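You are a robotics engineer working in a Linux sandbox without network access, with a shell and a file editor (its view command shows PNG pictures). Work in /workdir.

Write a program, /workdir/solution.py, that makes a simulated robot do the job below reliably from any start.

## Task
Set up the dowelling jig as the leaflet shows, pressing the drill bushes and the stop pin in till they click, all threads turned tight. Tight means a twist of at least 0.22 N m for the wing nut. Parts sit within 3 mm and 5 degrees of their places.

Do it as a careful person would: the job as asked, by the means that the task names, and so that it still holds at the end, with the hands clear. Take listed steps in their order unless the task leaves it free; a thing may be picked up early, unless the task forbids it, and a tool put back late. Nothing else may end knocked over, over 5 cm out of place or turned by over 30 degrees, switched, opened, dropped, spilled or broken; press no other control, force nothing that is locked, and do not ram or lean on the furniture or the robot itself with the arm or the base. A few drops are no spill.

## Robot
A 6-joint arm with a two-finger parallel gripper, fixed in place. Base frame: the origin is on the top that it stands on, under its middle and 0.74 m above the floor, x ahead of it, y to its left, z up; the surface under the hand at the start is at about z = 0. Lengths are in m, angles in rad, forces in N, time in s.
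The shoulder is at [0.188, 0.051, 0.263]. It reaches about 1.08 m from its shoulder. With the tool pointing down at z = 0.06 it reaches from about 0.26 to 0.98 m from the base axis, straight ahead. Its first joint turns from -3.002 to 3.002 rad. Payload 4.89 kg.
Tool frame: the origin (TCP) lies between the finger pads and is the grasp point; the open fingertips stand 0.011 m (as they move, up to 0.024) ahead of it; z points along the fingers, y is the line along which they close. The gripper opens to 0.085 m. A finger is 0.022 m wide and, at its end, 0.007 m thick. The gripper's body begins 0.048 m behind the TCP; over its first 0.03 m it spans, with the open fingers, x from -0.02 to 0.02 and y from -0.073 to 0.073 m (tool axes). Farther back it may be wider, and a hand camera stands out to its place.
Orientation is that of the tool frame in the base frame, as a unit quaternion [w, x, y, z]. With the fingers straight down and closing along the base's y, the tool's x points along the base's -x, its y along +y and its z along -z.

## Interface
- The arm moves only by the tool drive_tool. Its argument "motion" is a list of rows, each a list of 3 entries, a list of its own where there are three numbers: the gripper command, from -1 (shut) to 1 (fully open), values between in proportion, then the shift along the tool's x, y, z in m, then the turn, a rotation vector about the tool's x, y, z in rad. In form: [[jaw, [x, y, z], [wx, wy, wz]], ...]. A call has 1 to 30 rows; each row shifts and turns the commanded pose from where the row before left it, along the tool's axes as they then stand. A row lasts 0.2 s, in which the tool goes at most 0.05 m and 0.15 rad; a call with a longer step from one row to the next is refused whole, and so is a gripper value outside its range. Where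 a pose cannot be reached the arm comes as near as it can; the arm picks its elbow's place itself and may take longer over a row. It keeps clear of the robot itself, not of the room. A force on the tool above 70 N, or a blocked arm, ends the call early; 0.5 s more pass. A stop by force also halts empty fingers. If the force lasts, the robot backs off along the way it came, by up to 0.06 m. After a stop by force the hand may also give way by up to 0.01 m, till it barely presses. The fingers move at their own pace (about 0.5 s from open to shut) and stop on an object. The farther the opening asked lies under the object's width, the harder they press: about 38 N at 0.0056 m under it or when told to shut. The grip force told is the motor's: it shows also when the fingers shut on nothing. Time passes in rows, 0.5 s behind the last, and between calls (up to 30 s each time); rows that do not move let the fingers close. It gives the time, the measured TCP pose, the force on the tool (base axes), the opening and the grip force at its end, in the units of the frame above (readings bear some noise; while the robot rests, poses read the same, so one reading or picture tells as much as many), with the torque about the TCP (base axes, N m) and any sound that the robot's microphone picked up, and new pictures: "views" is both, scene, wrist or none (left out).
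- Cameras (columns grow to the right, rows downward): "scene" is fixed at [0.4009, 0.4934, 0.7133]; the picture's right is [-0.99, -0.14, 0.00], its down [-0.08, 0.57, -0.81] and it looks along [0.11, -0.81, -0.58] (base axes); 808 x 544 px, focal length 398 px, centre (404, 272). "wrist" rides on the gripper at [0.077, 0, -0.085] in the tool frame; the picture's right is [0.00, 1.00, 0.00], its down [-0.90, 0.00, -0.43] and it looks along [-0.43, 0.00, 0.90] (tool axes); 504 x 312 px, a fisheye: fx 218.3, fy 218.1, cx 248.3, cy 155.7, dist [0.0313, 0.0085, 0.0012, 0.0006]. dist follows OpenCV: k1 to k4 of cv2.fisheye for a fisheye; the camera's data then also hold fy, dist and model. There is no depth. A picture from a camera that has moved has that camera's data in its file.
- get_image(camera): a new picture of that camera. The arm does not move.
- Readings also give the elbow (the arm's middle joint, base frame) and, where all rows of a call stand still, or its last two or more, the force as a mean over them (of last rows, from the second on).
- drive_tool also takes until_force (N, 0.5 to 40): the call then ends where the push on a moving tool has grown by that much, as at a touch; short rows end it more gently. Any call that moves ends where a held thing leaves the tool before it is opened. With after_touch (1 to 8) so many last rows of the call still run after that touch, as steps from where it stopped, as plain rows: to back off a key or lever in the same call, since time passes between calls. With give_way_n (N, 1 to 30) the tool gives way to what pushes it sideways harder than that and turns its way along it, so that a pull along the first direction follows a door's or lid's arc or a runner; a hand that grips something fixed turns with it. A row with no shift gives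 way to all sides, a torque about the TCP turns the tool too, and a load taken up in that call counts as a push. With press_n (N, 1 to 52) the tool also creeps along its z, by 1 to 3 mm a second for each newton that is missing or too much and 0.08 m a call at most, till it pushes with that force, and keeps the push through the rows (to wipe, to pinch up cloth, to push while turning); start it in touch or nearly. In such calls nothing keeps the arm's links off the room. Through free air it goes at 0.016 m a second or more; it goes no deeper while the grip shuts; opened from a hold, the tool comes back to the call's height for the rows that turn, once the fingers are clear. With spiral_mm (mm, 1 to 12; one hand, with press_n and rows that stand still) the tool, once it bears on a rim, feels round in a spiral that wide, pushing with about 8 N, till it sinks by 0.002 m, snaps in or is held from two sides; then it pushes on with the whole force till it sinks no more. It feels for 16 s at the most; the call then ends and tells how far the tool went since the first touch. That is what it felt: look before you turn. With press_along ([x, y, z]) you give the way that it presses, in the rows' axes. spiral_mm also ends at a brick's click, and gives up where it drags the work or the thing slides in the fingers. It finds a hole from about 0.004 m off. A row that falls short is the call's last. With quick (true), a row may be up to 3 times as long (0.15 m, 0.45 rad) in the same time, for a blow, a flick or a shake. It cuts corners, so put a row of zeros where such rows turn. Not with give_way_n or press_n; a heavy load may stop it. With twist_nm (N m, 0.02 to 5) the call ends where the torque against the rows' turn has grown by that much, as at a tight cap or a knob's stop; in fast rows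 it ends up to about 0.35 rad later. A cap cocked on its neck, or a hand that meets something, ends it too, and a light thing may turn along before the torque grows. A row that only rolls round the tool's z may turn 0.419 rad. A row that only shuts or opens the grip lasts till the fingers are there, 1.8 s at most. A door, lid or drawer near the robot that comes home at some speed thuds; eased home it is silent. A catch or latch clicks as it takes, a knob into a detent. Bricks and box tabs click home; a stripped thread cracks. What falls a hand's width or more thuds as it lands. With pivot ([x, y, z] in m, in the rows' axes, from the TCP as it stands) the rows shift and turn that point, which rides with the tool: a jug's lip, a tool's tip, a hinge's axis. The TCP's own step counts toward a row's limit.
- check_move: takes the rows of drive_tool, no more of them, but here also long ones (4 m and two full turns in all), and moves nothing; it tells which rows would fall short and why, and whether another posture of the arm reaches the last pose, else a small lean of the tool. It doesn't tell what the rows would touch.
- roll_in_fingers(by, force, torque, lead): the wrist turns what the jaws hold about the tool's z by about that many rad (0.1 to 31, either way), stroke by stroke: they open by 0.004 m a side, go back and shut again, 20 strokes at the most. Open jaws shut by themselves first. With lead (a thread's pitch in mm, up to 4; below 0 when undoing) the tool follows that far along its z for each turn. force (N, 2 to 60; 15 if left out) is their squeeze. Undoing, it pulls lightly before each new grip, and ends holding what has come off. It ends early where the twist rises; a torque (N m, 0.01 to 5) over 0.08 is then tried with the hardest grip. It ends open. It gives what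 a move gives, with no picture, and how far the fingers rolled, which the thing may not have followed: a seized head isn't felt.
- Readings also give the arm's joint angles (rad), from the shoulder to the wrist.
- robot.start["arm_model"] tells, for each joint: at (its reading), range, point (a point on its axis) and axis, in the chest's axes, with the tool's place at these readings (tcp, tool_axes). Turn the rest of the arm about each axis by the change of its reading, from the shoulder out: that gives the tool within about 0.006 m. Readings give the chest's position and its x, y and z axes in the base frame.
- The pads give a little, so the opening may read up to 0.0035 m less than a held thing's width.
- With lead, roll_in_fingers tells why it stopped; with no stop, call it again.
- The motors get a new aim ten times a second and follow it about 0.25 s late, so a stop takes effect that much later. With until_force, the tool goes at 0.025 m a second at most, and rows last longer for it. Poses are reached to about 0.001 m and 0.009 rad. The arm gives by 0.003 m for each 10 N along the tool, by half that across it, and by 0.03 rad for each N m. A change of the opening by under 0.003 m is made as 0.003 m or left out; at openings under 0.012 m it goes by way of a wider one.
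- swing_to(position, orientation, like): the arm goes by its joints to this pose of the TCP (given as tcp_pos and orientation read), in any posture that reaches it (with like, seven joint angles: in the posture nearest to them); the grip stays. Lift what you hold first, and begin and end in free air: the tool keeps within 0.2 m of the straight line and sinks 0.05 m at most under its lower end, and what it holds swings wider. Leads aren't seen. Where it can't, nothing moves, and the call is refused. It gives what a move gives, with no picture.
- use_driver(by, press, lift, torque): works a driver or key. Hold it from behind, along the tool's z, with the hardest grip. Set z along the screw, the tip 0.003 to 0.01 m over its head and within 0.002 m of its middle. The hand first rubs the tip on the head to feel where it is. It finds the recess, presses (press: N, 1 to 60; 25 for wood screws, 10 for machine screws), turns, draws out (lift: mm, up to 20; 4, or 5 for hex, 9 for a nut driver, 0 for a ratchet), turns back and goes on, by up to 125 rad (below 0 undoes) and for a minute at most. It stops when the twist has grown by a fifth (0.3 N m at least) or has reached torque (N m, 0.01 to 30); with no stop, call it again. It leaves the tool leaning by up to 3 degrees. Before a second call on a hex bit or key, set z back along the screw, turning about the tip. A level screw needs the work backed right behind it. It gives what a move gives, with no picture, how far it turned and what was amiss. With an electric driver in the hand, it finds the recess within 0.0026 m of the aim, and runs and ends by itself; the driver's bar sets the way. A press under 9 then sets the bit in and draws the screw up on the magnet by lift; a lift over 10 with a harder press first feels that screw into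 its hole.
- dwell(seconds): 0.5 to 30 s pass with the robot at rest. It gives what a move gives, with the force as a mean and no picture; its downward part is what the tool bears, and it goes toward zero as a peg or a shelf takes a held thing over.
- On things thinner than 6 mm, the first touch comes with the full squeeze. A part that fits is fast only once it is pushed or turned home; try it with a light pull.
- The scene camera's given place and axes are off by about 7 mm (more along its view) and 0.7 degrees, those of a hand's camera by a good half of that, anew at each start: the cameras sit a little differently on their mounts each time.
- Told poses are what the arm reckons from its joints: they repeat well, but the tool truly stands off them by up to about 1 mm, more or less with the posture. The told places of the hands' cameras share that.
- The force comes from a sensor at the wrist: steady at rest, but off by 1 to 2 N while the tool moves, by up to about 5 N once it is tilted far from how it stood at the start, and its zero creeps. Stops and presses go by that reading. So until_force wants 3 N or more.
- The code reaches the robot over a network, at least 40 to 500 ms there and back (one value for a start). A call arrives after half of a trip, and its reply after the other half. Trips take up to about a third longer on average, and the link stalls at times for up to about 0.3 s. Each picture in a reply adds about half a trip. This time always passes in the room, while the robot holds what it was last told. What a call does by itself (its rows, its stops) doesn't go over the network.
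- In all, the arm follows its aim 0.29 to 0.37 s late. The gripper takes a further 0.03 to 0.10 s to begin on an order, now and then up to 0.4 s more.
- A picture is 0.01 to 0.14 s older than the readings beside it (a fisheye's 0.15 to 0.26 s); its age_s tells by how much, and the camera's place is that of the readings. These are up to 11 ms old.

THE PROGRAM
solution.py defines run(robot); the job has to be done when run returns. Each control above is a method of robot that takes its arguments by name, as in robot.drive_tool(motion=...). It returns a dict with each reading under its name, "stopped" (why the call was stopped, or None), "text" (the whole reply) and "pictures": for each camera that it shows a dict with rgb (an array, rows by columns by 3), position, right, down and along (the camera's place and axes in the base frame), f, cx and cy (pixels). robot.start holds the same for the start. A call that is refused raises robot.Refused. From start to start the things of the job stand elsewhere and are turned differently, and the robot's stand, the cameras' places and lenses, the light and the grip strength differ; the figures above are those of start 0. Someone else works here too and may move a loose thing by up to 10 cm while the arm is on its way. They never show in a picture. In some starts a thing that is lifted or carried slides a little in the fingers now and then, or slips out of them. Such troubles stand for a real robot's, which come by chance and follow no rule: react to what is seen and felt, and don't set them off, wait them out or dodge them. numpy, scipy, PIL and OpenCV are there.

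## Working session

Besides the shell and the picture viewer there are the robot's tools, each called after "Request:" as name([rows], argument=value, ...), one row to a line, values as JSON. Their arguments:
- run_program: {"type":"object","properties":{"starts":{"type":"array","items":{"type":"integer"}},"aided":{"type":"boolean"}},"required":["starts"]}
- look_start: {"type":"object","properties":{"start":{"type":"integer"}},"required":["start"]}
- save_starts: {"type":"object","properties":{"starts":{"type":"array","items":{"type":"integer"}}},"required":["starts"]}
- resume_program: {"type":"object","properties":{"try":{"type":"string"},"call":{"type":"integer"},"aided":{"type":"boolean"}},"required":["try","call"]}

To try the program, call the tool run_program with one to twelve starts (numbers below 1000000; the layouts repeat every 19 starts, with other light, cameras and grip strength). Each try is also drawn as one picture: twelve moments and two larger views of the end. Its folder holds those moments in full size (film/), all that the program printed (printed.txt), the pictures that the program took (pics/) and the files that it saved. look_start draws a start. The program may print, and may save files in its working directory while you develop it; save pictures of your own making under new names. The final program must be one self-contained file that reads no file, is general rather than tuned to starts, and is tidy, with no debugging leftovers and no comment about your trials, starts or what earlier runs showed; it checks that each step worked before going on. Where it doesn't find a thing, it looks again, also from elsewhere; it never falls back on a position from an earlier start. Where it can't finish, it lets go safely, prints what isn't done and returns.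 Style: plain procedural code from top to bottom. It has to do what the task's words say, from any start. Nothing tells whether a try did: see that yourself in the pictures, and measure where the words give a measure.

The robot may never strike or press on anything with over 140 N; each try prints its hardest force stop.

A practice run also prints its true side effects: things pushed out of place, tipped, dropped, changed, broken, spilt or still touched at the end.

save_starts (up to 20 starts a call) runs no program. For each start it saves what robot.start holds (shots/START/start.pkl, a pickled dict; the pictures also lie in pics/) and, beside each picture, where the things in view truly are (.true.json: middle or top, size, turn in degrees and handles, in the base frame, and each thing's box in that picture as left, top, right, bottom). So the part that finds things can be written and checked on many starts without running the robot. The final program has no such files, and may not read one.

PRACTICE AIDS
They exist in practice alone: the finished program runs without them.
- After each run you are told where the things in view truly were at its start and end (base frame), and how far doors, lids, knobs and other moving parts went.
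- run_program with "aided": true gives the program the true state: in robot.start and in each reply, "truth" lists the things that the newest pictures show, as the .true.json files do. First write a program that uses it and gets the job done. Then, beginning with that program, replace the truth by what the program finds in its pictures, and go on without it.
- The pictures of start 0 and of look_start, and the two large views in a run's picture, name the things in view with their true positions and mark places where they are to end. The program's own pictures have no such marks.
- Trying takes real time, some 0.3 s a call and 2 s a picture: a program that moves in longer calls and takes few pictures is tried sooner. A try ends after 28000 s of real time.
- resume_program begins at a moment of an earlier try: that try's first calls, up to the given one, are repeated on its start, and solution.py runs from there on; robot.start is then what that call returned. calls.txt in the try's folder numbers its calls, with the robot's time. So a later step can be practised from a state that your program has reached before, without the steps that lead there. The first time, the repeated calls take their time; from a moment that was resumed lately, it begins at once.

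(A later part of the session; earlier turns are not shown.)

View /workdir/tmp/a.png

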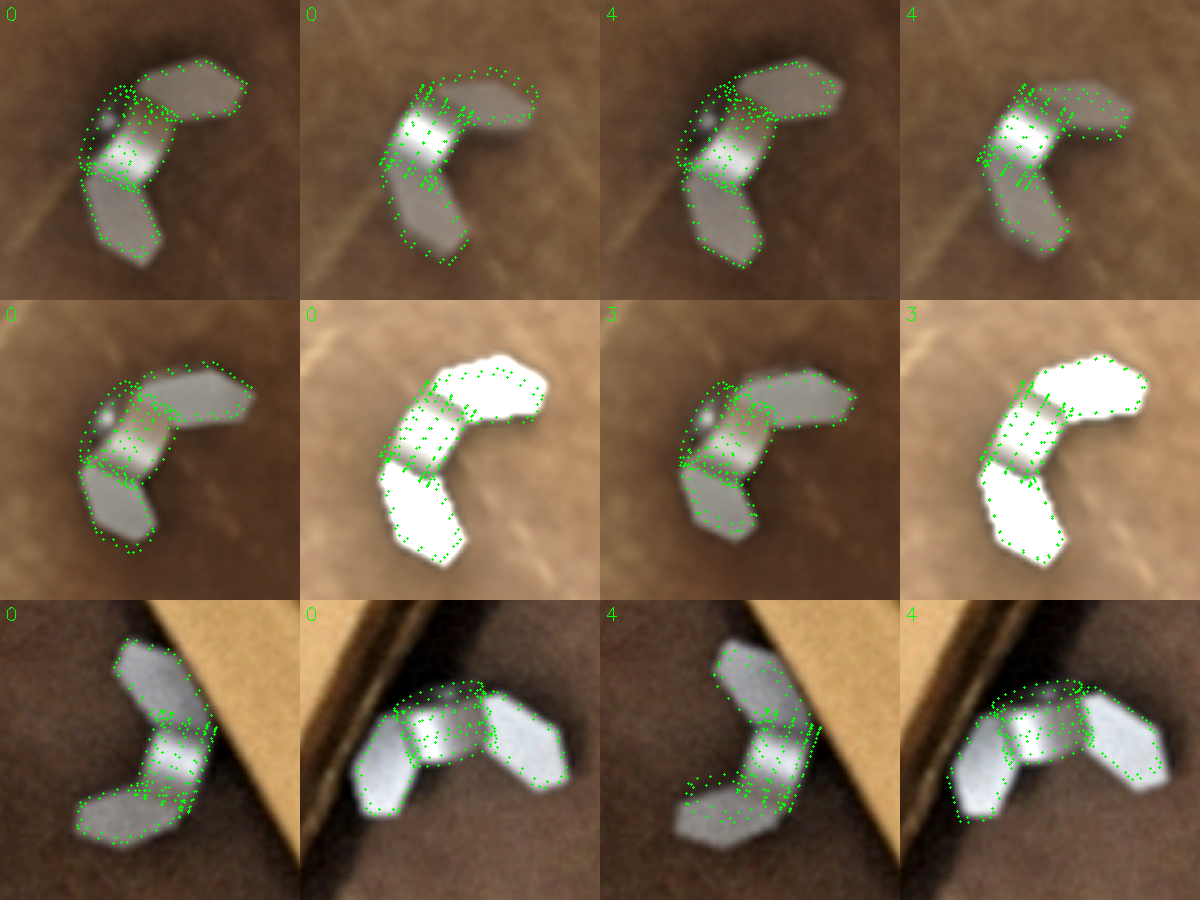

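```bash
cd /workdir && wc -l src/* && cat build.sh
```

```text
src/f_parts.py: contour matcher (search/refine/hints) works offline on all 19 layouts (tmp/t_fit.py, t_sur.py); false nuts at leaflet corners.
Build: ./build.sh dev (adds tmp/dev.py logging harness) / ./build.sh (final). src: a_model b_arm b_parts c_camera e_move d_jig f_parts g_plan h_track i_job
Nut set down lying rolls onto one wing (21 deg); disturbed nut tips to 122 deg. -> stage nuts upright. tmp/crop.py RUN n,n@x,y,z crops wrist pics (jig mm).
python3 mkres.py RUN@CALL ... [extra.py] builds a resume version (states saved at each locate)
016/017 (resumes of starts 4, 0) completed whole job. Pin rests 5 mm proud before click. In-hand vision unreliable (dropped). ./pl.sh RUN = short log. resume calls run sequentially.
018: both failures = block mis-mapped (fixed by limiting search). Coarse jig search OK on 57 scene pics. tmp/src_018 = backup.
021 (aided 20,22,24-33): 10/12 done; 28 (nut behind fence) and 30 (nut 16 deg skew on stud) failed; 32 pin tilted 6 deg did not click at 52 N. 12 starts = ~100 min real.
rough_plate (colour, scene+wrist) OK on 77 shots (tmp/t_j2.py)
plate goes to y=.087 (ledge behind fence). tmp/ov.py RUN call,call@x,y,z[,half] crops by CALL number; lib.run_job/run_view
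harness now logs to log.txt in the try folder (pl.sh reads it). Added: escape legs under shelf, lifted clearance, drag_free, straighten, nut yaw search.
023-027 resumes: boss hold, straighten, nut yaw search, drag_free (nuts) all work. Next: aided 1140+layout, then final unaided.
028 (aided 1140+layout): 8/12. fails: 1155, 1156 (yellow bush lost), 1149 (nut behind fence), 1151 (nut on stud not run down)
  145 src/a_model.py
  118 src/b_arm.py
  121 src/b_parts.py
   47 src/c_camera.py
  175 src/d_jig.py
  209 src/e_move.py
  151 src/f_parts.py
  112 src/g_plan.py
  145 src/h_track.py
  357 src/i_job.py
 1580 total
#!/bin/sh
cd /workdir
cat src/a_model.py src/b_arm.py src/b_parts.py src/c_camera.py src/e_move.py src/d_jig.py src/f_parts.py src/g_plan.py src/h_track.py src/i_job.py > solution.py
[ "$1" = dev ] && cat tmp/dev.py $2 >> solution.py
python3 -c "exec(compile(open('solution.py').read(),'s','exec'),{})" && wc -l solution.py
```

```bash
cd /workdir && cat src/a_model.py src/b_arm.py src/b_parts.py
```

```text
"""Set up the dowelling jig: risers, guide bar, wing nuts, drill bushes, stop pin.

Poses are 4 x 4 matrices in the robot's base frame; lengths are in metres.
A part's own frame has its origin at the middle of its foot and z along its axis.
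The jig's frame lies on the bench amid the plate's four screws, with y toward the fence.
"""
from itertools import product
from types import SimpleNamespace

import cv2
import numpy as np
from scipy.optimize import least_squares
from scipy.spatial.transform import Rotation

X, Y, Z = np.eye(3)
DOWN = np.diag([-1.0, 1.0, -1.0])
BENCH, WOOD, WALNUT, PAPER = (90, 65, 45), (165, 125, 85), (105, 70, 50), (200, 190, 180)
STEEL, BLACK, BORE = (175, 165, 150), (50, 45, 40), (8, 5, 3)
RED, YELLOW, BLUE = (165, 55, 42), (195, 155, 42), (70, 95, 140)


# ---------------------------------------------------------------- frames and solids

def frame(origin=(0, 0, 0), axes=np.eye(3)):
    """A pose, or a stack of poses, from origins and axes."""
    origin, axes = np.asarray(origin, float), np.asarray(axes, float)
    pose = np.zeros(np.broadcast_shapes(origin.shape[:-1], axes.shape[:-2]) + (4, 4))
    pose[..., :3, :3], pose[..., :3, 3], pose[..., 3, 3] = axes, origin, 1
    return pose


def turn(vector):
    """Rotation matrices from rotation vectors."""
    vector = np.asarray(vector, float)
    return Rotation.from_rotvec(vector.reshape(-1, 3)).as_matrix().reshape(vector.shape + (3,))


def about(axis, angle):
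    return turn(np.asarray(angle, float)[..., None] * axis)


def inverse(pose):
    return np.linalg.inv(pose)


def apply(pose, points):
    return np.asarray(points, float) @ np.swapaxes(pose[..., :3, :3], -1, -2) + pose[..., None, :3, 3]


def spot(pose, point):
    return pose[..., :3, :3] @ np.asarray(point, float) + pose[..., :3, 3]


def shifted(pose, shift):
    return frame(shift) @ pose


def first(entry):
    return entry[0]


def unit(vector):
    return vector / (np.linalg.norm(vector, axis=-1, keepdims=True) + 1e-12)


def angle_between(a, b):
    return Rotation.from_matrix(a[:3, :3].T @ b[:3, :3]).magnitude()


def yaw_of(pose):
    return np.arctan2(pose[..., 1, 0], pose[..., 0, 0])


def prism(outline, low, high, pose=np.eye(4), colour=BLACK):
    """A convex solid: an anticlockwise outline drawn out along z. Its faces are (normal, offset)."""
    outline = np.asarray(outline, float)
    side = unit(np.roll(outline, -1, 0) - outline)
    normals = np.vstack([np.c_[side[:, 1], -side[:, 0], np.zeros(len(side))], -Z, Z])
    offsets = np.r_[(normals[:-2, :2] * outline).sum(1), -low, high]
    corners = np.vstack([np.c_[outline, np.full(len(outline), z)] for z in (low, high)])
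    return moved(SimpleNamespace(corners=corners, normals=normals, offsets=offsets, colour=colour), pose)


def moved(solid, pose):
    normals = solid.normals @ pose[:3, :3].T
    return SimpleNamespace(corners=apply(pose, solid.corners), normals=normals,
                           offsets=solid.offsets + normals @ pose[:3, 3], colour=solid.colour)


def shrunk(solid, by):
    return SimpleNamespace(**{**vars(solid), "offsets": solid.offsets - by})


def box(x0, x1, y0, y1, low, high, colour=BLACK):
    return prism([(x0, y0), (x1, y0), (x1, y1), (x0, y1)], low, high, colour=colour)


def cylinder(diameter, low, high, at=(0, 0), colour=BLACK, sides=24):
    angles = np.arange(sides) * 2 * np.pi / sides
    return prism(np.c_[np.cos(angles), np.sin(angles)] * diameter / 2 + at, low, high, colour=colour)


def gap_to(solid, points):
    """Distance of points from a solid: exact before its faces, on the short side at its edges."""
    return (points @ solid.normals.T - solid.offsets).max(-1)


def first_hit(eye, points, solids):
    """Where rays from the eye through points first meet a solid: its number or -1, the share of the way, the normal."""
    rays = points - eye
    number, share, normal = np.full(len(rays), -1), np.full(len(rays), np.inf), np.tile(Z, (len(rays), 1))
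    for index, solid in enumerate(solids):
        rate = rays @ solid.normals.T
        cross = (solid.offsets - solid.normals @ eye) / np.where(np.abs(rate) < 1e-12, 1e-12, rate)
        entering = np.where(rate < 0, cross, 0)
        enter = entering.max(1)
        hit = (enter > 0) & (enter < share) & (enter < np.where(rate >= 0, cross, np.inf).min(1))
        number[hit], share[hit], normal[hit] = index, enter[hit], solid.normals[entering[hit].argmax(1)]
    return number, share, normal


def hidden(eye, points, solids):
    return first_hit(eye, np.reshape(points, (-1, 3)), solids)[1] < 0.995


# ---------------------------------------------------------------- the things of the job

PLATE_TOP, FENCE_TOP, BLOCK_TOP, STUD_TOP = 0.018, 0.038, 0.024, 0.078
RISER_TOP, BAR_TOP = 0.042, 0.064
STUD_X, STUD_Y, BUSH_X = 0.110, 0.024, 0.048
THREAD_LEAD = 0.00125
TIGHT = 0.36  # N m: the 0.22 asked for, with a margin for the sensor
PIN_HOLE = (-0.060, -0.033)
PLATE_MARKS = [(x, y, 0.003) for x in (-0.145, 0.145) for y in (-0.048, 0.048)] + [PIN_HOLE + (0.011,)]
PLATE = box(-0.16, 0.16, -0.063, 0.087, 0, PLATE_TOP, WOOD)
PLATE_FACE = box(-0.16, 0.16, -0.0625, 0.0625, 0, PLATE_TOP)
FENCE = box(-0.16, 0.16, 0.0625, 0.081, 0, FENCE_TOP, WOOD)
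STUDS = [cylinder(0.008, PLATE_TOP, STUD_TOP, (x, STUD_Y), STEEL, 8) for x in (-STUD_X, STUD_X)]
BLOCK = box(-0.055, 0.055, -0.055, 0.055, 0, BLOCK_TOP, WOOD)
SIDEWAYS = frame(axes=np.array([Y, Z, X]).T)
LEAFLET_WIDTH, LEAFLET_LEAN, LEAFLET_TOP, LEAFLET_DEPTH = 0.42, 0.134, 0.265, 0.193
LEAFLET = prism([(0, 0), (LEAFLET_DEPTH, 0), (LEAFLET_LEAN, LEAFLET_TOP)],
                -LEAFLET_WIDTH / 2, LEAFLET_WIDTH / 2, SIDEWAYS, PAPER)


# ---------------------------------------------------------------- the arm's model

SHOULDER = np.array([0.06, 0.0, 0.263])
UPPER_ARM, FOREARM, WRIST_LINK, TOOL_LENGTH, SIDE_OFFSET = 0.425, 0.392, 0.100, 0.242, 0.134
UPPER_BALLS = 8
TOOL_AT_ZERO = np.array([-X, Z, Y]).T
FULL_OPENING, PAD_HALF, PAD_LENGTH = 0.085, 0.011, 0.0375
PLINTH = box(-0.13, 0.155, -0.22, 0.135, 0, 0.103)
ROBOT_BODY = [cylinder(0.19, 0, 0.35, SHOULDER[:2], sides=12), cylinder(0.1, 0, 1.2, (-0.09, -0.18), sides=8)]


def joints_for(tool):
    """Joint angles, elbow up, for tool poses; not-a-number out of reach."""
    with np.errstate(invalid="ignore"):
        wrist = tool[..., :3, 3] - TOOL_LENGTH * tool[..., :3, 2] - SHOULDER
        radius = np.hypot(wrist[..., 0], wrist[..., 1])
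        pan = np.arctan2(wrist[..., 1], wrist[..., 0]) - np.arcsin(np.minimum(SIDE_OFFSET / radius, 1))
        rest = about(Z, -pan) @ tool[..., :3, :3] @ TOOL_AT_ZERO.T
        pitch = np.arctan2(-rest[..., 0, 1], -rest[..., 2, 1])
        out = np.sqrt(radius ** 2 - SIDE_OFFSET ** 2) - WRIST_LINK * np.cos(pitch)
        up = wrist[..., 2] + WRIST_LINK * np.sin(pitch)
        elbow = np.arccos((out ** 2 + up ** 2 - UPPER_ARM ** 2 - FOREARM ** 2) / (2 * UPPER_ARM * FOREARM))
        lift = np.arctan2(out, up) - np.arctan2(FOREARM * np.sin(elbow), UPPER_ARM + FOREARM * np.cos(elbow))
        return np.stack([pan, lift, elbow, lift + elbow - pitch, np.arccos(np.clip(rest[..., 1, 1], -1, 1)),
                         np.arctan2(-rest[..., 1, 0], rest[..., 1, 2])], -1)


def tool_axes(joints):
    pan, lift, elbow, bend, swing, roll = np.moveaxis(joints, -1, 0)
    return about(Z, pan) @ about(Y, lift + elbow - bend) @ about(X, -swing) @ about(Y, roll) @ TOOL_AT_ZERO


def joint_room(job, joints):
    """How far the joints stay from their ends, from a stretched elbow and from a folded wrist."""
    room = np.minimum(joints - job.limits[:, 0], job.limits[:, 1] - joints).min(-1)
    room = np.minimum(room, np.minimum(joints[..., 2] - 0.2, np.sin(joints[..., 4]) - 0.35))
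    return np.nan_to_num(room - 0.06, nan=-1.0)


def tip_reach(opening):
    """How far the fingertips stand ahead of the TCP."""
    return np.interp(opening, [0, 0.025, 0.04, 0.06, 0.085], [0.0238, 0.0237, 0.0223, 0.0188, 0.0107])


def hand_solids(opening):
    """What the fingers hide from the wrist camera, in the tool frame."""
    tip, inner = tip_reach(opening), opening / 2
    solids = [cylinder(0.076, -0.14, -0.066, sides=12)]
    for pose in (np.eye(4), frame(axes=about(Z, np.pi))):
        link = [(inner + 0.001, tip - 0.036), (0.004, -0.08), (0.04, -0.11), (0.072, -0.085), (0.072, -0.05),
                (inner + 0.034, tip - 0.043), (inner + 0.01, tip - 0.026)]
        solids += [moved(box(-PAD_HALF, PAD_HALF, inner, inner + 0.0075, tip - PAD_LENGTH, tip), pose),
                   prism(cv2.convexHull(np.float32(link))[:, 0], -0.016, 0.016, pose @ SIDEWAYS)]
    return solids


def hand_balls(opening):
    """Balls (x, y, z, radius) that fill the hand and its camera, in the tool frame."""
    tip, inner = tip_reach(opening), opening / 2
    finger = [(x, inner + y, tip, 0) for x in (-PAD_HALF, 0, PAD_HALF) for y in (0, 0.007)]
    finger += [(x, inner + 0.0037, tip - back, 0.0038) for x in (-0.0075, 0, 0.0075)
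               for back in (0.004, 0.011, 0.018, 0.025)]
    finger += [(x, inner + y, tip - back, radius) for x in (-0.007, 0.007)
               for y, back, radius in ((0.008, 0.034, 0.007), (0.016, 0.042, 0.009), (0.023, 0.052, 0.010))]
    finger += [(0, inner + 0.01, tip - 0.06, 0.019), (0, 0.052, -0.068, 0.02)]
    body = [(0, 0, -0.075, 0.027), (0, 0, -0.1, 0.042), (0, 0, -0.135, 0.044), (0, 0, -0.17, 0.046),
            (0.081, 0, -0.094, 0.027), (0.055, 0, -0.11, 0.016),
            (-0.034, 0, -0.095, 0.027), (-0.034, 0, -0.125, 0.027)]
    return np.array(finger + [(x, -y, z, r) for x, y, z, r in finger] + body)


def arm_balls(tool, joints):
    """Centres and radii of balls along the arm: the wrist's, the forearm's and last the upper arm's."""
    pan, lift, elbow = joints[..., 0], joints[..., 1], joints[..., 2]
    ahead = np.stack([np.cos(pan), np.sin(pan), 0 * pan], -1)
    side = np.cross(Z, ahead)
    upper = UPPER_ARM * (ahead * np.sin(lift)[..., None] + Z * np.cos(lift)[..., None])
    fore = FOREARM * (ahead * np.sin(lift + elbow)[..., None] + Z * np.cos(lift + elbow)[..., None])
    inner = SHOULDER + upper + fore
    last = tool[..., :3, 3] - TOOL_LENGTH * tool[..., :3, 2]
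    middle = inner + SIDE_OFFSET * side
    balls = [(last + 0.04 * tool[..., :3, 2], 0.046), (last - 0.02 * tool[..., :3, 2], 0.05), (last, 0.055),
             (middle - 0.25 * (last - middle), 0.05), (middle, 0.055), ((inner + middle) / 2, 0.048), (inner, 0.058)]
    balls += [(SHOULDER + upper + k * fore, 0.055) for k in (0, 0.2, 0.4, 0.6, 0.8)]
    balls += [(SHOULDER + 0.138 * side + k * upper, 0.055) for k in np.linspace(0, 1, UPPER_BALLS)]
    return np.stack([centre for centre, _ in balls], -2), np.array([radius for _, radius in balls])


def clearance(job, tools, opening, solids, load=np.zeros((0, 3))):
    """Room left round the robot and its load (points) at each tool pose; below zero where it touches or cannot go.

    The fingertips may come close to the bench; the hand and the arm, known less exactly, count with a margin.
    """
    joints = joints_for(tools)
    room = joint_room(job, joints)
    able = room > 0
    if not able.any():
        return room
    balls = np.vstack([np.c_[load, np.zeros(len(load))], hand_balls(opening)])
    arm, arm_radii = arm_balls(tools[able], joints[able])
    centres = np.concatenate([apply(tools[able], balls[:, :3]), arm], 1)
    radii = np.r_[balls[:, 3], arm_radii]
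    radii = radii + np.where(radii > 0.025, 0.006, 0)
    gaps = np.where((centres[..., 2] - radii)[:, len(load):].min(1) < 0.0012, -1.0, 0.05)
    for solid in solids:
        near = ((centres + radii[:, None] > solid.corners.min(0) - 0.02)
                & (centres - radii[:, None] < solid.corners.max(0) + 0.02)).all(-1)
        near[:, -UPPER_BALLS:] &= solid.corners[:, 2].max() > 0.3
        rows, columns = np.nonzero(near)
        np.minimum.at(gaps, rows, gap_to(solid, centres[near]) - radii[columns])
    for solid in ROBOT_BODY:
        gaps = np.minimum(gaps, (gap_to(solid, centres[:, :-UPPER_BALLS]) - radii[:-UPPER_BALLS]).min(1))
    outer = np.r_[np.nonzero(balls[:, 3] > 0.019)[0], len(balls) + np.arange(5)]
    apart = np.linalg.norm(centres[:, outer, None] - arm[:, None, -UPPER_BALLS:], axis=-1) - radii[outer, None]
    room[able] = np.minimum(gaps, apart.min((1, 2)) - 0.075)
    return room


# ---------------------------------------------------------------- the loose parts' models

UPRIGHT, LYING, UPSIDE_DOWN = about(X, [0, np.pi / 2, np.pi])
ANY_YAW = frame(axes=about(Z, np.arange(24) * np.pi / 12))
BUSHES = [("red", RED, -BUSH_X, 0.012), ("yellow", YELLOW, 0, 0.014), ("blue", BLUE, BUSH_X, 0.016)]
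WING = [(0.0075, 0.0015), (0.0115, 0.0015), (0.021, 0.0115), (0.021, 0.021), (0.015, 0.022), (0.0075, 0.0115)]


def edges_of(solids, spacing):
    """Points along the edges of solids, as columns: point, direction, the two faces' normals, the solid's number."""
    rows = []
    for number, solid in enumerate(solids):
        sides = len(solid.corners) // 2
        for i in range(sides):
            after = (i + 1) % sides
            for a, b, faces in ((i, after, [i, sides]), (i + sides, after + sides, [i, sides + 1]),
                                (after, after + sides, [i, after])):
                run = solid.corners[b] - solid.corners[a]
                count = int(np.ceil(np.linalg.norm(run) / spacing)) if np.linalg.norm(run) > 0.0005 else 0
                rows += [np.r_[solid.corners[a] + run * (k + 0.5) / count, run / count,
                               solid.normals[faces].ravel(), number] for k in range(count)]
    return np.array(rows)


def new_hold(closing, width, lines, cost=0.0, square=True, fine=1):
    """Tool poses, in a part's frame, whose pads cover some of each contact line, and what each pose costs.

    The fingers close along `closing` down to `width`. Only a square hold sets the part true enough to fit it.
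    """
    lines = np.array(lines, float).reshape(-1, 2, 3)
    run = lines[0, 0] - lines[0, 1]
    axes, length = np.array([np.cross(closing, unit(run)), closing, unit(run)]).T, np.linalg.norm(run)
    lean, aside, depth = (value.ravel() for value in np.meshgrid(
        np.arange(0, 6.28, np.pi / 12 / fine), np.arange(-12, 13, 3 / fine) / 1000, np.arange(1, 22, 2 / fine) / 1000))
    tip = tip_reach(width)
    tools = frame(lines.mean((0, 1)), about(closing, lean) @ axes) @ frame(np.c_[aside, 0 * aside, depth - tip])
    points = apply(inverse(tools), np.linspace(lines[:, 0], lines[:, 1], 15).reshape(-1, 3))
    inside = np.minimum(PAD_HALF - np.abs(points[..., 0]), tip - points[..., 2]).reshape(len(tools), 15, -1)
    bite = length * np.clip(inside / 0.004, 0, 1).mean(1).min(1)
    costs = cost + 2.5 * np.maximum(1 - bite / min(length, 0.014), 0) ** 1.5 + 5 * np.abs(aside)
    good = bite > 0.005 / fine
    return SimpleNamespace(tools=tools[good], costs=costs[good], leans=lean[good], width=width, square=square)


def new_kind(name, solids, paint, rests, signs, holds, alike=ANY_YAW, shank=0.0, proud=0.0, spacing=0.004,
             releases=None):
    """A kind of part: its solids and the discs painted on them, the ways (axes) it can rest on a flat top, the
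    blobs (colour, radius, height) by which it catches the eye, its holds, the turns that leave it the same, and
    the ways (axes, cost) in which it may be let go on the bench."""
    hull = np.vstack([solid.corners for solid in solids])
    middle = (hull.min(0) + hull.max(0)) / 2

    def standing(axes):
        return frame(-Z * (hull @ axes[2]).min() - (axes @ middle) * (1, 1, 0), axes)

    return SimpleNamespace(name=name, solids=solids, looks=solids + paint, middle=middle, signs=signs, holds=holds,
                           rests=[standing(axes) for axes in rests], alike=alike, shank=shank, proud=proud,
                           releases=[(standing(axes), cost) for axes, cost in releases or [(rests[0], 0)]],
                           edges=edges_of(solids + paint, spacing), hull=edges_of(solids, 0.015)[:, :3],
                           radius=np.linalg.norm(hull - middle, axis=1).max(), height=hull[:, 2].max())


def bore(diameter, height, at=(0, 0)):
    return [cylinder(diameter, z - 0.0002, z + 0.0002, at, BORE, 12) for z in (0, height)]


def odd_holds(solids):
    """Holds by the ends or over the corners, for getting a lying part out of a narrow place."""
    outline = np.vstack([solid.corners[np.abs(solid.corners[:, 1]) < 0.002] for solid in solids]) * (1, 0, 1)
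    holds = []
    for closing in about(Y, -np.arange(1, 8) * np.pi / 8) @ X:
        reach, across = outline @ closing, np.cross(Y, closing)
        low, high = (outline[np.abs(reach - end) < 0.0003].mean(0) for end in (reach.min(), reach.max()))
        half = max(abs((high - low) @ across) / 2, 0.003)
        holds.append(new_hold(closing, np.ptp(reach), (low + high) / 2 + np.outer((-half, half), across),
                              0.6 + 100 * half, False))
    return holds


def tip_hold(skew):
    """A hold on a wing nut from tip to tip, with its wings that much askew between the pads."""
    closing, corner = about(Z, skew) @ X, np.array([0.021, 0.0015 * np.sign(skew), 0])
    lines = [[side * corner + Z * height for height in (0.0115, 0.021)] for side in (1, -1)]
    return new_hold(closing, 2 * corner @ closing, lines, 3 * abs(skew), fine=2)


def plug_kind(name, colour, shank, head, hollow, proud, signs):
    """A part with a steel shank under a wider head, each (diameter, length), that stands proud until it clicks."""
    height = shank[1] + head[1]
    solids = [cylinder(shank[0], 0, shank[1], colour=STEEL), cylinder(head[0], shank[1], height, colour=colour)]
    tipped = about(X, np.arctan2(shank[1], (head[0] - shank[0]) / 2))
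    holds = [new_hold(X, head[0], [Z * shank[1], Z * height])] + odd_holds(solids)
    return new_kind(name, solids, bore(hollow, height) if hollow else [], [LYING, UPRIGHT, UPSIDE_DOWN, tipped],
                    signs, holds, shank=shank[1], proud=proud)


RISER = new_kind("riser", [cylinder(0.028, 0, 0.024, colour=WALNUT)], bore(0.009, 0.024), [UPRIGHT, LYING],
                 [(BORE, 0.004, 0.024), (BORE, 0.012, 0.012)], [new_hold(X, 0.028, [0 * Z, 0.024 * Z])],
                 np.vstack([ANY_YAW, ANY_YAW @ frame(0.024 * Z, UPSIDE_DOWN)]))
BAR = new_kind("guide bar", [box(-0.13, 0.13, -0.018, 0.018, 0, 0.022, WOOD)],
               [cylinder(shank + 0.017, 0.0219, 0.0221, (x, 0), colour, 16) for _, colour, x, shank in BUSHES]
               + sum([bore(shank + 0.0006, 0.022, (x, 0)) for _, _, x, shank in BUSHES], [])
               + bore(0.0094, 0.022, (-STUD_X, 0)) + bore(0.0094, 0.022, (STUD_X, 0)),
               [UPRIGHT, LYING, UPSIDE_DOWN, LYING.T], [(YELLOW, 0.015, 0.022)],
               [new_hold(side * Y, 0.036, [(x, 0, 0), (x, 0, 0.022)], 12 * abs(x))
                for x in (0, -0.025, 0.025, -0.05, 0.05) for side in (1, -1)], ANY_YAW[:1], spacing=0.012)
NUT_SOLIDS = [cylinder(0.018, 0, 0.011, colour=STEEL)]
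NUT_SOLIDS += [prism(WING, -0.0015, 0.0015, frame(axes=about(Z, a) @ LYING), STEEL) for a in (0, np.pi)]
NUT_TIPPED, NUT_ROLL = about(X, 2.15), 0.37
NUT_RESTS = [LYING, UPRIGHT, NUT_TIPPED, LYING @ about(Z, NUT_ROLL), LYING @ about(Z, -NUT_ROLL), UPSIDE_DOWN]
NUT_HOLDS = [tip_hold(skew) for skew in (0, NUT_ROLL, -NUT_ROLL)] + odd_holds(NUT_SOLIDS)
NUT_HOLDS += [new_hold(Y, 0.018, [0 * Z, 0.011 * Z], 0.3)]
NUT_RELEASES = [(about(X, lean), 4 * lean ** 2) for lean in (0, 0.26, 0.4, 0.53, 0.66)] + [(LYING, 7), (NUT_TIPPED, 10)]
NUT = new_kind("wing nut", NUT_SOLIDS, bore(0.008, 0.011), NUT_RESTS, [(STEEL, 0.014, 0.009)], NUT_HOLDS,
               ANY_YAW[::12], proud=0.007, releases=NUT_RELEASES)
PIN = plug_kind("stop pin", BLACK, (0.01, 0.014), (0.018, 0.024), 0, 0.005,
                [(STEEL, 0.005, 0.009), (BLACK, 0.009, 0.012)])
BUSH_KINDS = [plug_kind(name + " bush", colour, (shank, 0.02), (shank + 0.012, 0.012), shank - 0.006, 0.0015,
                        [(colour, 0.011, 0.02)]) for name, colour, _, shank in BUSHES]
```

```bash
cd /workdir && cat src/c_camera.py src/e_move.py src/d_jig.py
```

```text
# ---------------------------------------------------------------- pictures

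def tone(rgb):
    """Colour as lightness, redness and yellowness, in which the light's strength and cast only add an offset."""
    return np.log(np.asarray(rgb, np.float32) + 8) @ np.float32([[0.17, 1.3, 0], [0.17, -1.3, 1], [0.17, 0, -1]])


def view_of(picture):
    """A picture with its camera's told pose and lens."""
    axes = Rotation.from_matrix(np.array([picture["right"], picture["down"], picture["along"]]).T).as_matrix()
    rgb = np.asarray(picture["rgb"], np.float32)
    told = frame(picture["position"], axes)
    return SimpleNamespace(log=np.log(rgb + 8), tone=blur(tone(rgb), 0.6), lit=np.ones(rgb.shape[:2], np.float32),
                           told=told, pose=told, hand=[], dist=picture.get("dist"),
                           focal=np.array([picture["f"], picture.get("fy", picture["f"])]),
                           centre=np.array([picture["cx"], picture["cy"]]))


def project(view, points, pose=None):
    """Pixel (column, row) of points."""
    pose = view.pose if pose is None else pose
    local = (points - pose[:3, 3]) @ pose[:3, :3]
    if view.dist is None:
        return view.centre + view.focal * local[..., :2] / np.maximum(local[..., 2:], 1e-3)
    radius = np.hypot(local[..., 0], local[..., 1]) + 1e-9
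    angle = np.arctan2(radius, local[..., 2])
    bent = angle * np.polyval(np.r_[view.dist[::-1], 1], angle * angle)
    return view.centre + view.focal * local[..., :2] * (bent / radius)[..., None]


def sample(image, pixels):
    """Values of an image at pixels; zero outside it."""
    flat = pixels.reshape(-1, pixels.shape[-2], 2).astype(np.float32)
    values = cv2.remap(image, flat, None, cv2.INTER_LINEAR, borderMode=cv2.BORDER_CONSTANT)
    return values.reshape(pixels.shape[:-1] + image.shape[2:])


def blur(image, sigma):
    return cv2.GaussianBlur(image, (0, 0), sigma)


def grid(pose, half_x, half_y, step):
    """Points on a pose's xy plane, as rows (y) by columns (x)."""
    xs, ys = np.meshgrid(np.arange(-half_x, half_x + step / 2, step), np.arange(-half_y, half_y + step / 2, step))
    return apply(pose, np.stack([xs, ys, 0 * xs], -1))


# ---------------------------------------------------------------- moving

ROUTE_HEIGHTS = (0, 0.09, 0.13, 0.17, 0.22, 0.28, 0.34)


def note(job, reply):
    """Take over the readings of a reply. A part that has left the hand is taken to be where the hand lost it."""
    w, x, y, z = reply["orientation"]
    job.reply = reply
    job.tool = frame(reply["tcp_pos"], Rotation.from_quat([x, y, z, w]).as_matrix())
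    if job.held and (reply["width"] < 0.005 or "left the tool" in (reply["stopped"] or "")):
        job.held.pose, job.held = job.tool @ job.held.in_hand, None
    job.clicked |= any(line.startswith("heard") and "snap" in line for line in reply["text"].splitlines())
    return reply


def settle(job, pose):
    """Name the pose outright, so that the arm's aim and the program's agree again."""
    x, y, z, w = Rotation.from_matrix(pose[:3, :3]).as_quat().tolist()
    try:
        note(job, job.robot.swing_to(position=pose[:3, 3].tolist(), orientation=[w, x, y, z],
                                     like=job.reply["joint angles"]))
        job.aim = pose
    except job.robot.Refused:
        job.aim = job.tool


def rows_through(job, start, poses):
    jaw = float(np.clip(2 * job.opening / FULL_OPENING - 1, -1, 1))
    rows = []
    for before, after in zip([start] + list(poses), poses):
        step = inverse(before) @ after
        rows.append([jaw, step[:3, 3].tolist(), Rotation.from_matrix(step[:3, :3]).as_rotvec().tolist()])
    return rows


def drive(job, poses, **limits):
    """Go through the poses, one a row. False if the arm stopped or fell short on the way."""
    for start in range(0, len(poses), 30):
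        batch = poses[start:start + 30]
        try:
            reply = note(job, job.robot.drive_tool(motion=rows_through(job, job.aim, batch), **limits))
        except job.robot.Refused:
            return False
        if "out of reach" in reply["text"]:
            settle(job, job.tool)
            return False
        job.aim = job.tool if reply["stopped"] or "press_n" in limits else batch[-1]
        if reply["stopped"]:
            return False
    return True


def line(start, end, step=0.04, swing=0.13):
    """Poses on the straight way from start to end, the start left out."""
    spin = Rotation.from_matrix(start[:3, :3].T @ end[:3, :3]).as_rotvec()
    shift = end[:3, 3] - start[:3, 3]
    count = int(max(np.linalg.norm(shift) / step, np.linalg.norm(spin) / swing)) + 1
    share = np.arange(1, count + 1)[:, None] / count
    return frame(start[:3, 3] + share * shift, start[:3, :3] @ turn(share * spin))


def slide(job, pose, step=0.04, **limits):
    return drive(job, line(job.aim, pose, step), **limits)


def rest(job, rows=2, **limits):
    return drive(job, [job.aim] * rows, **limits)


def set_fingers(job, opening):
    """Open or shut the fingers; gives the width that they reached."""
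    job.opening = opening
    rest(job, 2)
    return job.reply["width"]


def arc(start, end):
    """Poses round the robot's base from start to end, with the wrist turning the way that its joints allow."""
    joints = joints_for(np.array([start, end]))
    if np.isnan(joints).any():
        return None
    ends = np.array([start[:3, 3], end[:3, 3]]) - SHOULDER * (1, 1, 0)
    polar = np.c_[np.hypot(ends[:, 0], ends[:, 1]), np.arctan2(ends[:, 1], ends[:, 0]), ends[:, 2]]
    change, travel = joints[1] - joints[0], polar[1] - polar[0]
    spin = abs(change[0]) + abs(change[1] + change[2] - change[3]) + abs(change[4]) + abs(change[5])
    count = int(max(np.linalg.norm(travel * (1, polar[:, 0].max(), 1)) / 0.04, spin / 0.14)) + 1
    share = np.arange(1, count + 1)[:, None] / count
    radius, bearing, height = (polar[0] + share * travel).T
    places = np.c_[radius * np.cos(bearing) + SHOULDER[0], radius * np.sin(bearing), height]
    return frame(places, tool_axes(joints[0] + share * change))


def raised(pose, height):
    return shifted(pose, Z * max(height - pose[2, 3], 0))


def straight_legs(stops):
    return [line(a, b) for a, b in zip(stops, stops[1:]) if np.linalg.norm(a[:3, 3] - b[:3, 3]) > 0.001]


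def routes(job, goal):
    """Ways to the goal as lists of legs, the plainest first.

    They go low, then higher, then by the open space before the jig, and last out of and into the space under the
    shelf on the level.
    """
    middle, outward = spot(job.jig, (0, -0.08, 0)), -0.12 * job.jig[:3, 1]
    middle = frame(middle, about(Z, np.arctan2(middle[1], middle[0])) @ DOWN)
    for leave, enter, detour, height, rising in product((0, 1), (0, 1), (False, True), ROUTE_HEIGHTS, (True, False)):
        start, end = shifted(job.aim, leave * outward), shifted(goal, enter * outward)
        stops = [raised(start, height * rising), raised(end, height * rising)]
        if detour:
            stops.insert(1, raised(middle, max(height, 0.15)))
        arcs = [arc(a, b) for a, b in zip(stops, stops[1:])]
        if (rising or detour) and all(leg is not None for leg in arcs):
            yield straight_legs([job.aim, start, stops[0]]) + arcs + straight_legs([stops[-1], end, goal])


def within_reach(job, poses):
    """Whether the robot itself says that it can go through the poses."""
    coarse = poses[::-1][::len(poses) // 30 + 1][::-1]
    try:
        return "would fall short" not in job.robot.check_move(motion=rows_through(job, job.aim, coarse))["text"]
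    except job.robot.Refused:
        return False


def travel(job, goal):
    """Go to the goal through free air. False if there is no clear way or the arm did not get there."""
    solids, opening = obstacles(job), job.reply["width"]
    load = apply(job.held.in_hand, job.held.kind.hull) if job.held else np.zeros((0, 3))
    ends = clearance(job, np.array([job.aim, goal]), opening, solids, load)
    if ends[1] < 0:
        return False
    needed = min(0.012, ends.min() - 0.002)
    refusals = 0
    for legs in routes(job, goal):
        poses = np.concatenate(legs)
        between = frame((poses[1:, :3, 3] + poses[:-1, :3, 3]) / 2, poses[1:, :3, :3])
        if clearance(job, np.concatenate([poses, between]), opening, solids, load).min() < needed:
            continue
        if within_reach(job, poses):
            arrived = all(drive(job, leg) for leg in legs)
            if arrived:
                settle(job, goal)
            return arrived
        refusals += 1
        if refusals == 4:
            break
    return False


def snap(job):
    """A wrist picture, taken at rest, with what the fingers hide masked out."""
    rest(job, 1)
    view = view_of(job.robot.get_image(camera="wrist")["pictures"]["wrist"])
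    view.tool = view.told @ inverse(job.camera_told)
    view.opening = job.reply["width"]
    job.views.append(corrected(job, view))
    return view


def corrected(job, view):
    view.pose = view.told @ job.camera_error
    view.hand = [moved(solid, view.tool) for solid in hand_solids(view.opening)]
    rows, columns = np.indices(view.lit.shape)
    lit = (np.hypot(columns - view.centre[0], rows - view.centre[1]) < 1.08 * view.focal[0]).astype(np.uint8)
    for solid in view.hand:
        cv2.fillConvexPoly(lit, cv2.convexHull(np.int32(project(view, solid.corners))), 0)
    view.lit = cv2.erode(lit, np.ones((9, 9), np.uint8)).astype(np.float32)
    return view


def look(job, target, distance, side=Z, heading=None, unlike=()):
    """Photograph a point from about that distance and side, and from other sides than the views in `unlike`."""
    camera = job.camera_told @ job.camera_error
    leans = np.array([0 * X] + [lean * np.array([np.cos(a), np.sin(a), 0]) for lean in (0.2, 0.4, 0.6, 0.8, 1.0)
                                for a in np.arange(12) * np.pi / 6])
    headings = np.arange(12) * np.pi / 6
    upright = about(Z, headings) @ DOWN @ about(Y, 0.22)
    axes = (turn(leans)[:, None] @ upright).reshape(-1, 3, 3)
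    sides = np.repeat(turn(leans) @ Z, len(headings), 0)
    solids = obstacles(job)
    for scale in (1.0, 1.25, 0.8, 1.6):
        eyes = target + sides * distance * scale
        tools = frame(eyes - axes @ camera[:3, 3], axes)
        cost = 2 * np.linalg.norm(sides - unit(np.asarray(side, float)), axis=1) + 0.7 * (1 + axes[:, 2, 2])
        if heading is None:
            cost += 0.12 * np.abs(joints_for(tools) - joints_for(job.aim)).sum(1)
        else:
            cost += 1 - np.cos(np.tile(headings, len(leans)) - heading)
        for view in unlike:
            cost += 6 * np.maximum(0.5 - np.linalg.norm(sides - unit(view.pose[:3, 3] - target), axis=1), 0)
        cost[clearance(job, tools, job.reply["width"], solids) < 0.012] = np.nan
        tries = 0
        for index in np.argsort(cost)[:np.isfinite(cost).sum()]:
            if hidden(eyes[index], target, job.fixed).any():
                continue
            if travel(job, tools[index]):
                return snap(job)
            if job.reply["stopped"]:
                return None
            tries += 1
            if tries == 4:
                break
    return None


# ---------------------------------------------------------------- finding the fixed things

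PALE_WOOD = (0.39, -0.21, -0.06)
CALIBRATION_VIEWS = [(0, (0, -0.1, 1), 0.24), (np.pi / 2, (0, -0.6, 1), 0.2), (np.pi / 2, (0.3, -0.1, 1), 0.2),
                     (np.pi, (0, -0.1, 1), 0.24), (-np.pi / 2, (0, -0.4, 1), 0.2), (-np.pi / 2, (-0.4, -0.2, 1), 0.2)]


def likeness(tones, due, spread):
    return np.exp(-np.sum(((tones - due) / spread) ** 2, -1))


def rough_plate(views):
    """The plate's pose, but for a half turn: the patch of its pale wood that has bare bench all round it."""
    step = 0.008
    points = grid(frame((0, 0, PLATE_TOP)), 1.1, 1.1, step)
    layers = 0
    for view in views:
        tones, bench = sample(view.tone, project(view, points)), tone(BENCH)
        for sigma in (40, 10):
            bare = likeness(tones, bench, (0.2, 0.12, 0.1))
            bench = blur(tones * (bare[..., None] + 1e-6), sigma) / blur(bare + 1e-6, sigma)[..., None]
        layers = layers + np.dstack([likeness(blur(tones, 0.7), bench + PALE_WOOD, (0.17, 0.12, 0.09)), bare])
    found = []
    for yaw in np.radians(np.arange(0, 180, 4)):
        gap = gap_to(PLATE_FACE, grid(frame(Z * PLATE_TOP / 2, about(Z, -yaw)), 32 * step, 32 * step, step))
        inside, rim, around = (cv2.filter2D(layers, -1, zone / zone.sum())
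                               for zone in (gap < 0, (gap > 0) & (gap < 0.03), (gap > 0) & (gap < 0.08)))
        match = (inside - rim)[..., 0] * around[..., 1] * (np.linalg.norm(points, axis=-1) < 0.9)
        found.append((match.max(), frame(points.reshape(-1, 3)[match.argmax()] * (1, 1, 0), about(Z, yaw))))
    return max(found, key=first)[1]


def bright_patch(view, centre, span, step, solid, yaws):
    """Best match and pose, within `span` of a centre, of a solid's top face, which is lighter than the bench."""
    top = solid.corners[:, 2].max()
    reach = step * np.ceil((np.linalg.norm(solid.corners[:, :2], axis=1).max() + 0.035) / step)
    points = grid(frame((centre[0], centre[1], top)), span + reach, span + reach, step)
    allowed = np.abs(points[..., :2] - centre[:2]).max(-1) < span
    pixels = project(view, points)
    seen = sample(view.lit, pixels) > 0.99
    light = sample(view.log[..., 1], pixels)
    light[~seen] = np.median(light[seen]) if seen.any() else 0
    found = []
    for yaw in yaws:
        gap = gap_to(solid, grid(frame(Z * top / 2, about(Z, -yaw)), reach, reach, step))
        inside, rim = (gap < -step / 3).astype(np.float32), ((gap > step / 3) & (gap < 0.03)).astype(np.float32)
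        means = [cv2.filter2D(light, -1, mask / mask.sum()) for mask in (inside, rim)]
        spreads = [cv2.filter2D(light ** 2, -1, mask / mask.sum()) - mean ** 2
                   for mask, mean in zip((inside, rim), means)]
        match = (means[0] - means[1]) / np.sqrt(np.maximum(2 * spreads[0] + spreads[1], 0) + 0.04)
        row, column = np.unravel_index(np.where(allowed, match, -np.inf).argmax(), match.shape)
        found.append((match[row, column], frame(points[row, column] * (1, 1, 0), about(Z, yaw))))
    return max(found, key=first)


def dark_mark(view, pose, x, y, radius):
    """Pixel and contrast of a round dark mark near (x, y) on the plate, or None."""
    half = radius + 0.009
    points = grid(pose @ frame((x, y, PLATE_TOP)), half, half, 0.0004)
    pixels = project(view, points)
    if sample(view.lit, pixels).min() < 0.99:
        return None
    light = np.exp(sample(view.log[..., :2].mean(2), pixels))
    dark = 1 - light / np.percentile(light, 75)
    middle = len(points) // 2
    off = np.linalg.norm(points - points[middle, middle], axis=-1)
    centre = points.reshape(-1, 3)[np.where(off < 0.007, blur(dark, radius / 0.0008), -1).argmax()]
    for _ in range(4):
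        off = np.linalg.norm(points - centre, axis=-1)
        around = np.median(dark[(off > radius + 0.002) & (off < radius + 0.004)])
        contrast = np.median(dark[off < 0.85 * radius]) - around
        if contrast < 0.15:
            return None
        weight = np.clip((dark - around) / contrast - 0.2, 0, 0.6) * (off < radius + 0.002)
        centre = (points * weight[..., None]).sum((0, 1)) / weight.sum()
    return project(view, centre), contrast


def plate_in(view, guess, span):
    """The plate's pose as one wrist picture shows it, and the pixels of its marks by number."""
    yaws = yaw_of(guess) + np.radians(np.arange(-span, span + 1, 1.0))
    _, pose = bright_patch(view, guess[:2, 3], 0.08, 0.002, PLATE_FACE, yaws)
    readings = []
    for candidate in (pose, pose @ frame(axes=about(Z, np.pi))):
        marks = {number: dark_mark(view, candidate, *mark) for number, mark in enumerate(PLATE_MARKS)}
        marks = {number: mark for number, mark in marks.items() if mark}
        readings.append((marks[4][1] if 4 in marks else 0, candidate, {n: mark[0] for n, mark in marks.items()}))
    return max(readings, key=first)


def calibrate(job, sightings):
    """Fit the camera's seat on the hand and the jig's pose to the plate's marks. Gives the misfit in pixels."""
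    marks = np.array([(x, y, PLATE_TOP) for x, y, _ in PLATE_MARKS])
    start = job.jig

    def poses(values):
        return frame(values[:3], turn(values[3:6])), start @ frame(values[6:9], about(Z, values[9]))

    def misfit(values):
        error, jig = poses(values)
        misses = [project(view, spot(jig, marks[number]), view.told @ error) - pixel
                  for view, found in sightings for number, pixel in found.items()]
        return np.r_[np.ravel(misses), values[:3] / 0.02, values[3:6] / 0.03, values[8] / 0.0005]

    result = least_squares(misfit, np.zeros(10), loss="soft_l1", f_scale=0.4, x_scale=0.01)
    job.camera_error, job.jig = poses(result.x)
    job.jig[2, 3] = 0
    return np.median(np.abs(result.fun[:-7]))


def find_block(job, views):
    """The pose of the holed block beside the plate on which most views agree."""
    yaws = yaw_of(job.jig) + np.radians(np.arange(-16, 17, 2))
    found = [bright_patch(view, spot(job.jig, (0.27, -0.03, 0)), 0.045, 0.002, BLOCK, yaws) for view in views]
    return max(found, key=lambda entry: entry[0] + sum(
        score for score, pose in found if np.linalg.norm(pose[:3, 3] - entry[1][:3, 3]) < 0.01))[1]


def find_leaflet(job, views):
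    """The leaflet's pose: the place behind the jig where its face is whiter than what borders it."""
    along = np.linspace(0.03, 0.97, 12)
    border = np.array([(u, v) for u in along for v in (0, 1)] + [(u, v) for u in (0, 1) for v in along])

    def on_face(margin):
        u, v = ((border - 0.5) * (1 + margin * np.array([2 / LEAFLET_WIDTH, 2 / 0.297])) + 0.5).T
        return np.c_[(u - 0.5) * LEAFLET_WIDTH, v * LEAFLET_LEAN, v * LEAFLET_TOP]

    best = np.array([0, 0.2, 0])
    for spans, step, margin in (((0.36, 0.16, 0.5), 0.02, 0.02), ((0.03, 0.03, 0.08), 0.005, 0.006)):
        axes = [np.arange(-span, span + 1e-6, size) for span, size in zip(spans, (step, step, 2.5 * step))]
        tries = best + np.stack(np.meshgrid(*axes), -1).reshape(-1, 3)
        poses = job.jig @ frame(tries * (1, 1, 0), about(Z, tries[:, 2]))
        score = np.zeros(len(poses))
        for view in views:
            white = np.clip((blur(view.log[..., 2], 1) - view.log[..., 2][view.lit > 0].min()) / 4, 0, 1)
            white = np.dstack([white, view.lit])
            inner, outer = (sample(white, project(view, apply(poses, on_face(m)))) for m in (-margin, margin))
            score += (np.clip(inner[..., 0] - outer[..., 0], -0.25, 0.25) * inner[..., 1] * outer[..., 1]).sum(1)
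        best = tries[score.argmax()]
    return poses[score.argmax()]


def find_jig(job):
    """Find the jig, calibrate the wrist camera on it and map what stands round it."""
    for _ in range(3):
        scene = view_of(job.robot.get_image(camera="scene")["pictures"]["scene"])
        job.jig = rough_plate([scene, snap(job)])
        job.fixed = [box(-2, 2, -2, 2, 0, LEAFLET_TOP)]
        view = look(job, spot(job.jig, Z * 0.27), 0.14)
        contrast, pose, marks = plate_in(view, job.jig, 6) if view else (0, None, {})
        if contrast and len(marks) >= 3:
            break
    else:
        return False
    job.jig = pose
    room = [box(-1.5, 1.5, 0.41, 1, 0, 1.5), box(-1.5, 1.5, 0.28, 1, 0.42, 0.72)]
    job.fixed = [moved(solid, pose) for solid in room + [box(-0.6, 0.6, 0.1, 1, 0, LEAFLET_TOP),
                                                         box(-1, 1, -1, 1, 0, STUD_TOP)]] + [PLINTH]
    views, sightings = [view], [(view, marks)]
    for heading, side, distance in CALIBRATION_VIEWS:
        view = look(job, spot(pose, (0, -0.01, STUD_TOP + 0.001)), distance,
                    pose[:3, :3] @ side, yaw_of(pose) + heading)
        if view:
            views.append(view)
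            contrast, seen, marks = plate_in(view, pose, 3)
            if contrast and angle_between(seen, pose) < 0.2:
                sightings.append((view, marks))
    if len(sightings) < 4 or calibrate(job, sightings) > 1.0:
        return False
    job.views = [corrected(job, view) for view in views]
    job.fixed = [moved(solid, job.jig) for solid in [PLATE, FENCE] + STUDS + room]
    job.fixed += [moved(BLOCK, find_block(job, views)), moved(LEAFLET, find_leaflet(job, views)), PLINTH]
    return True
```

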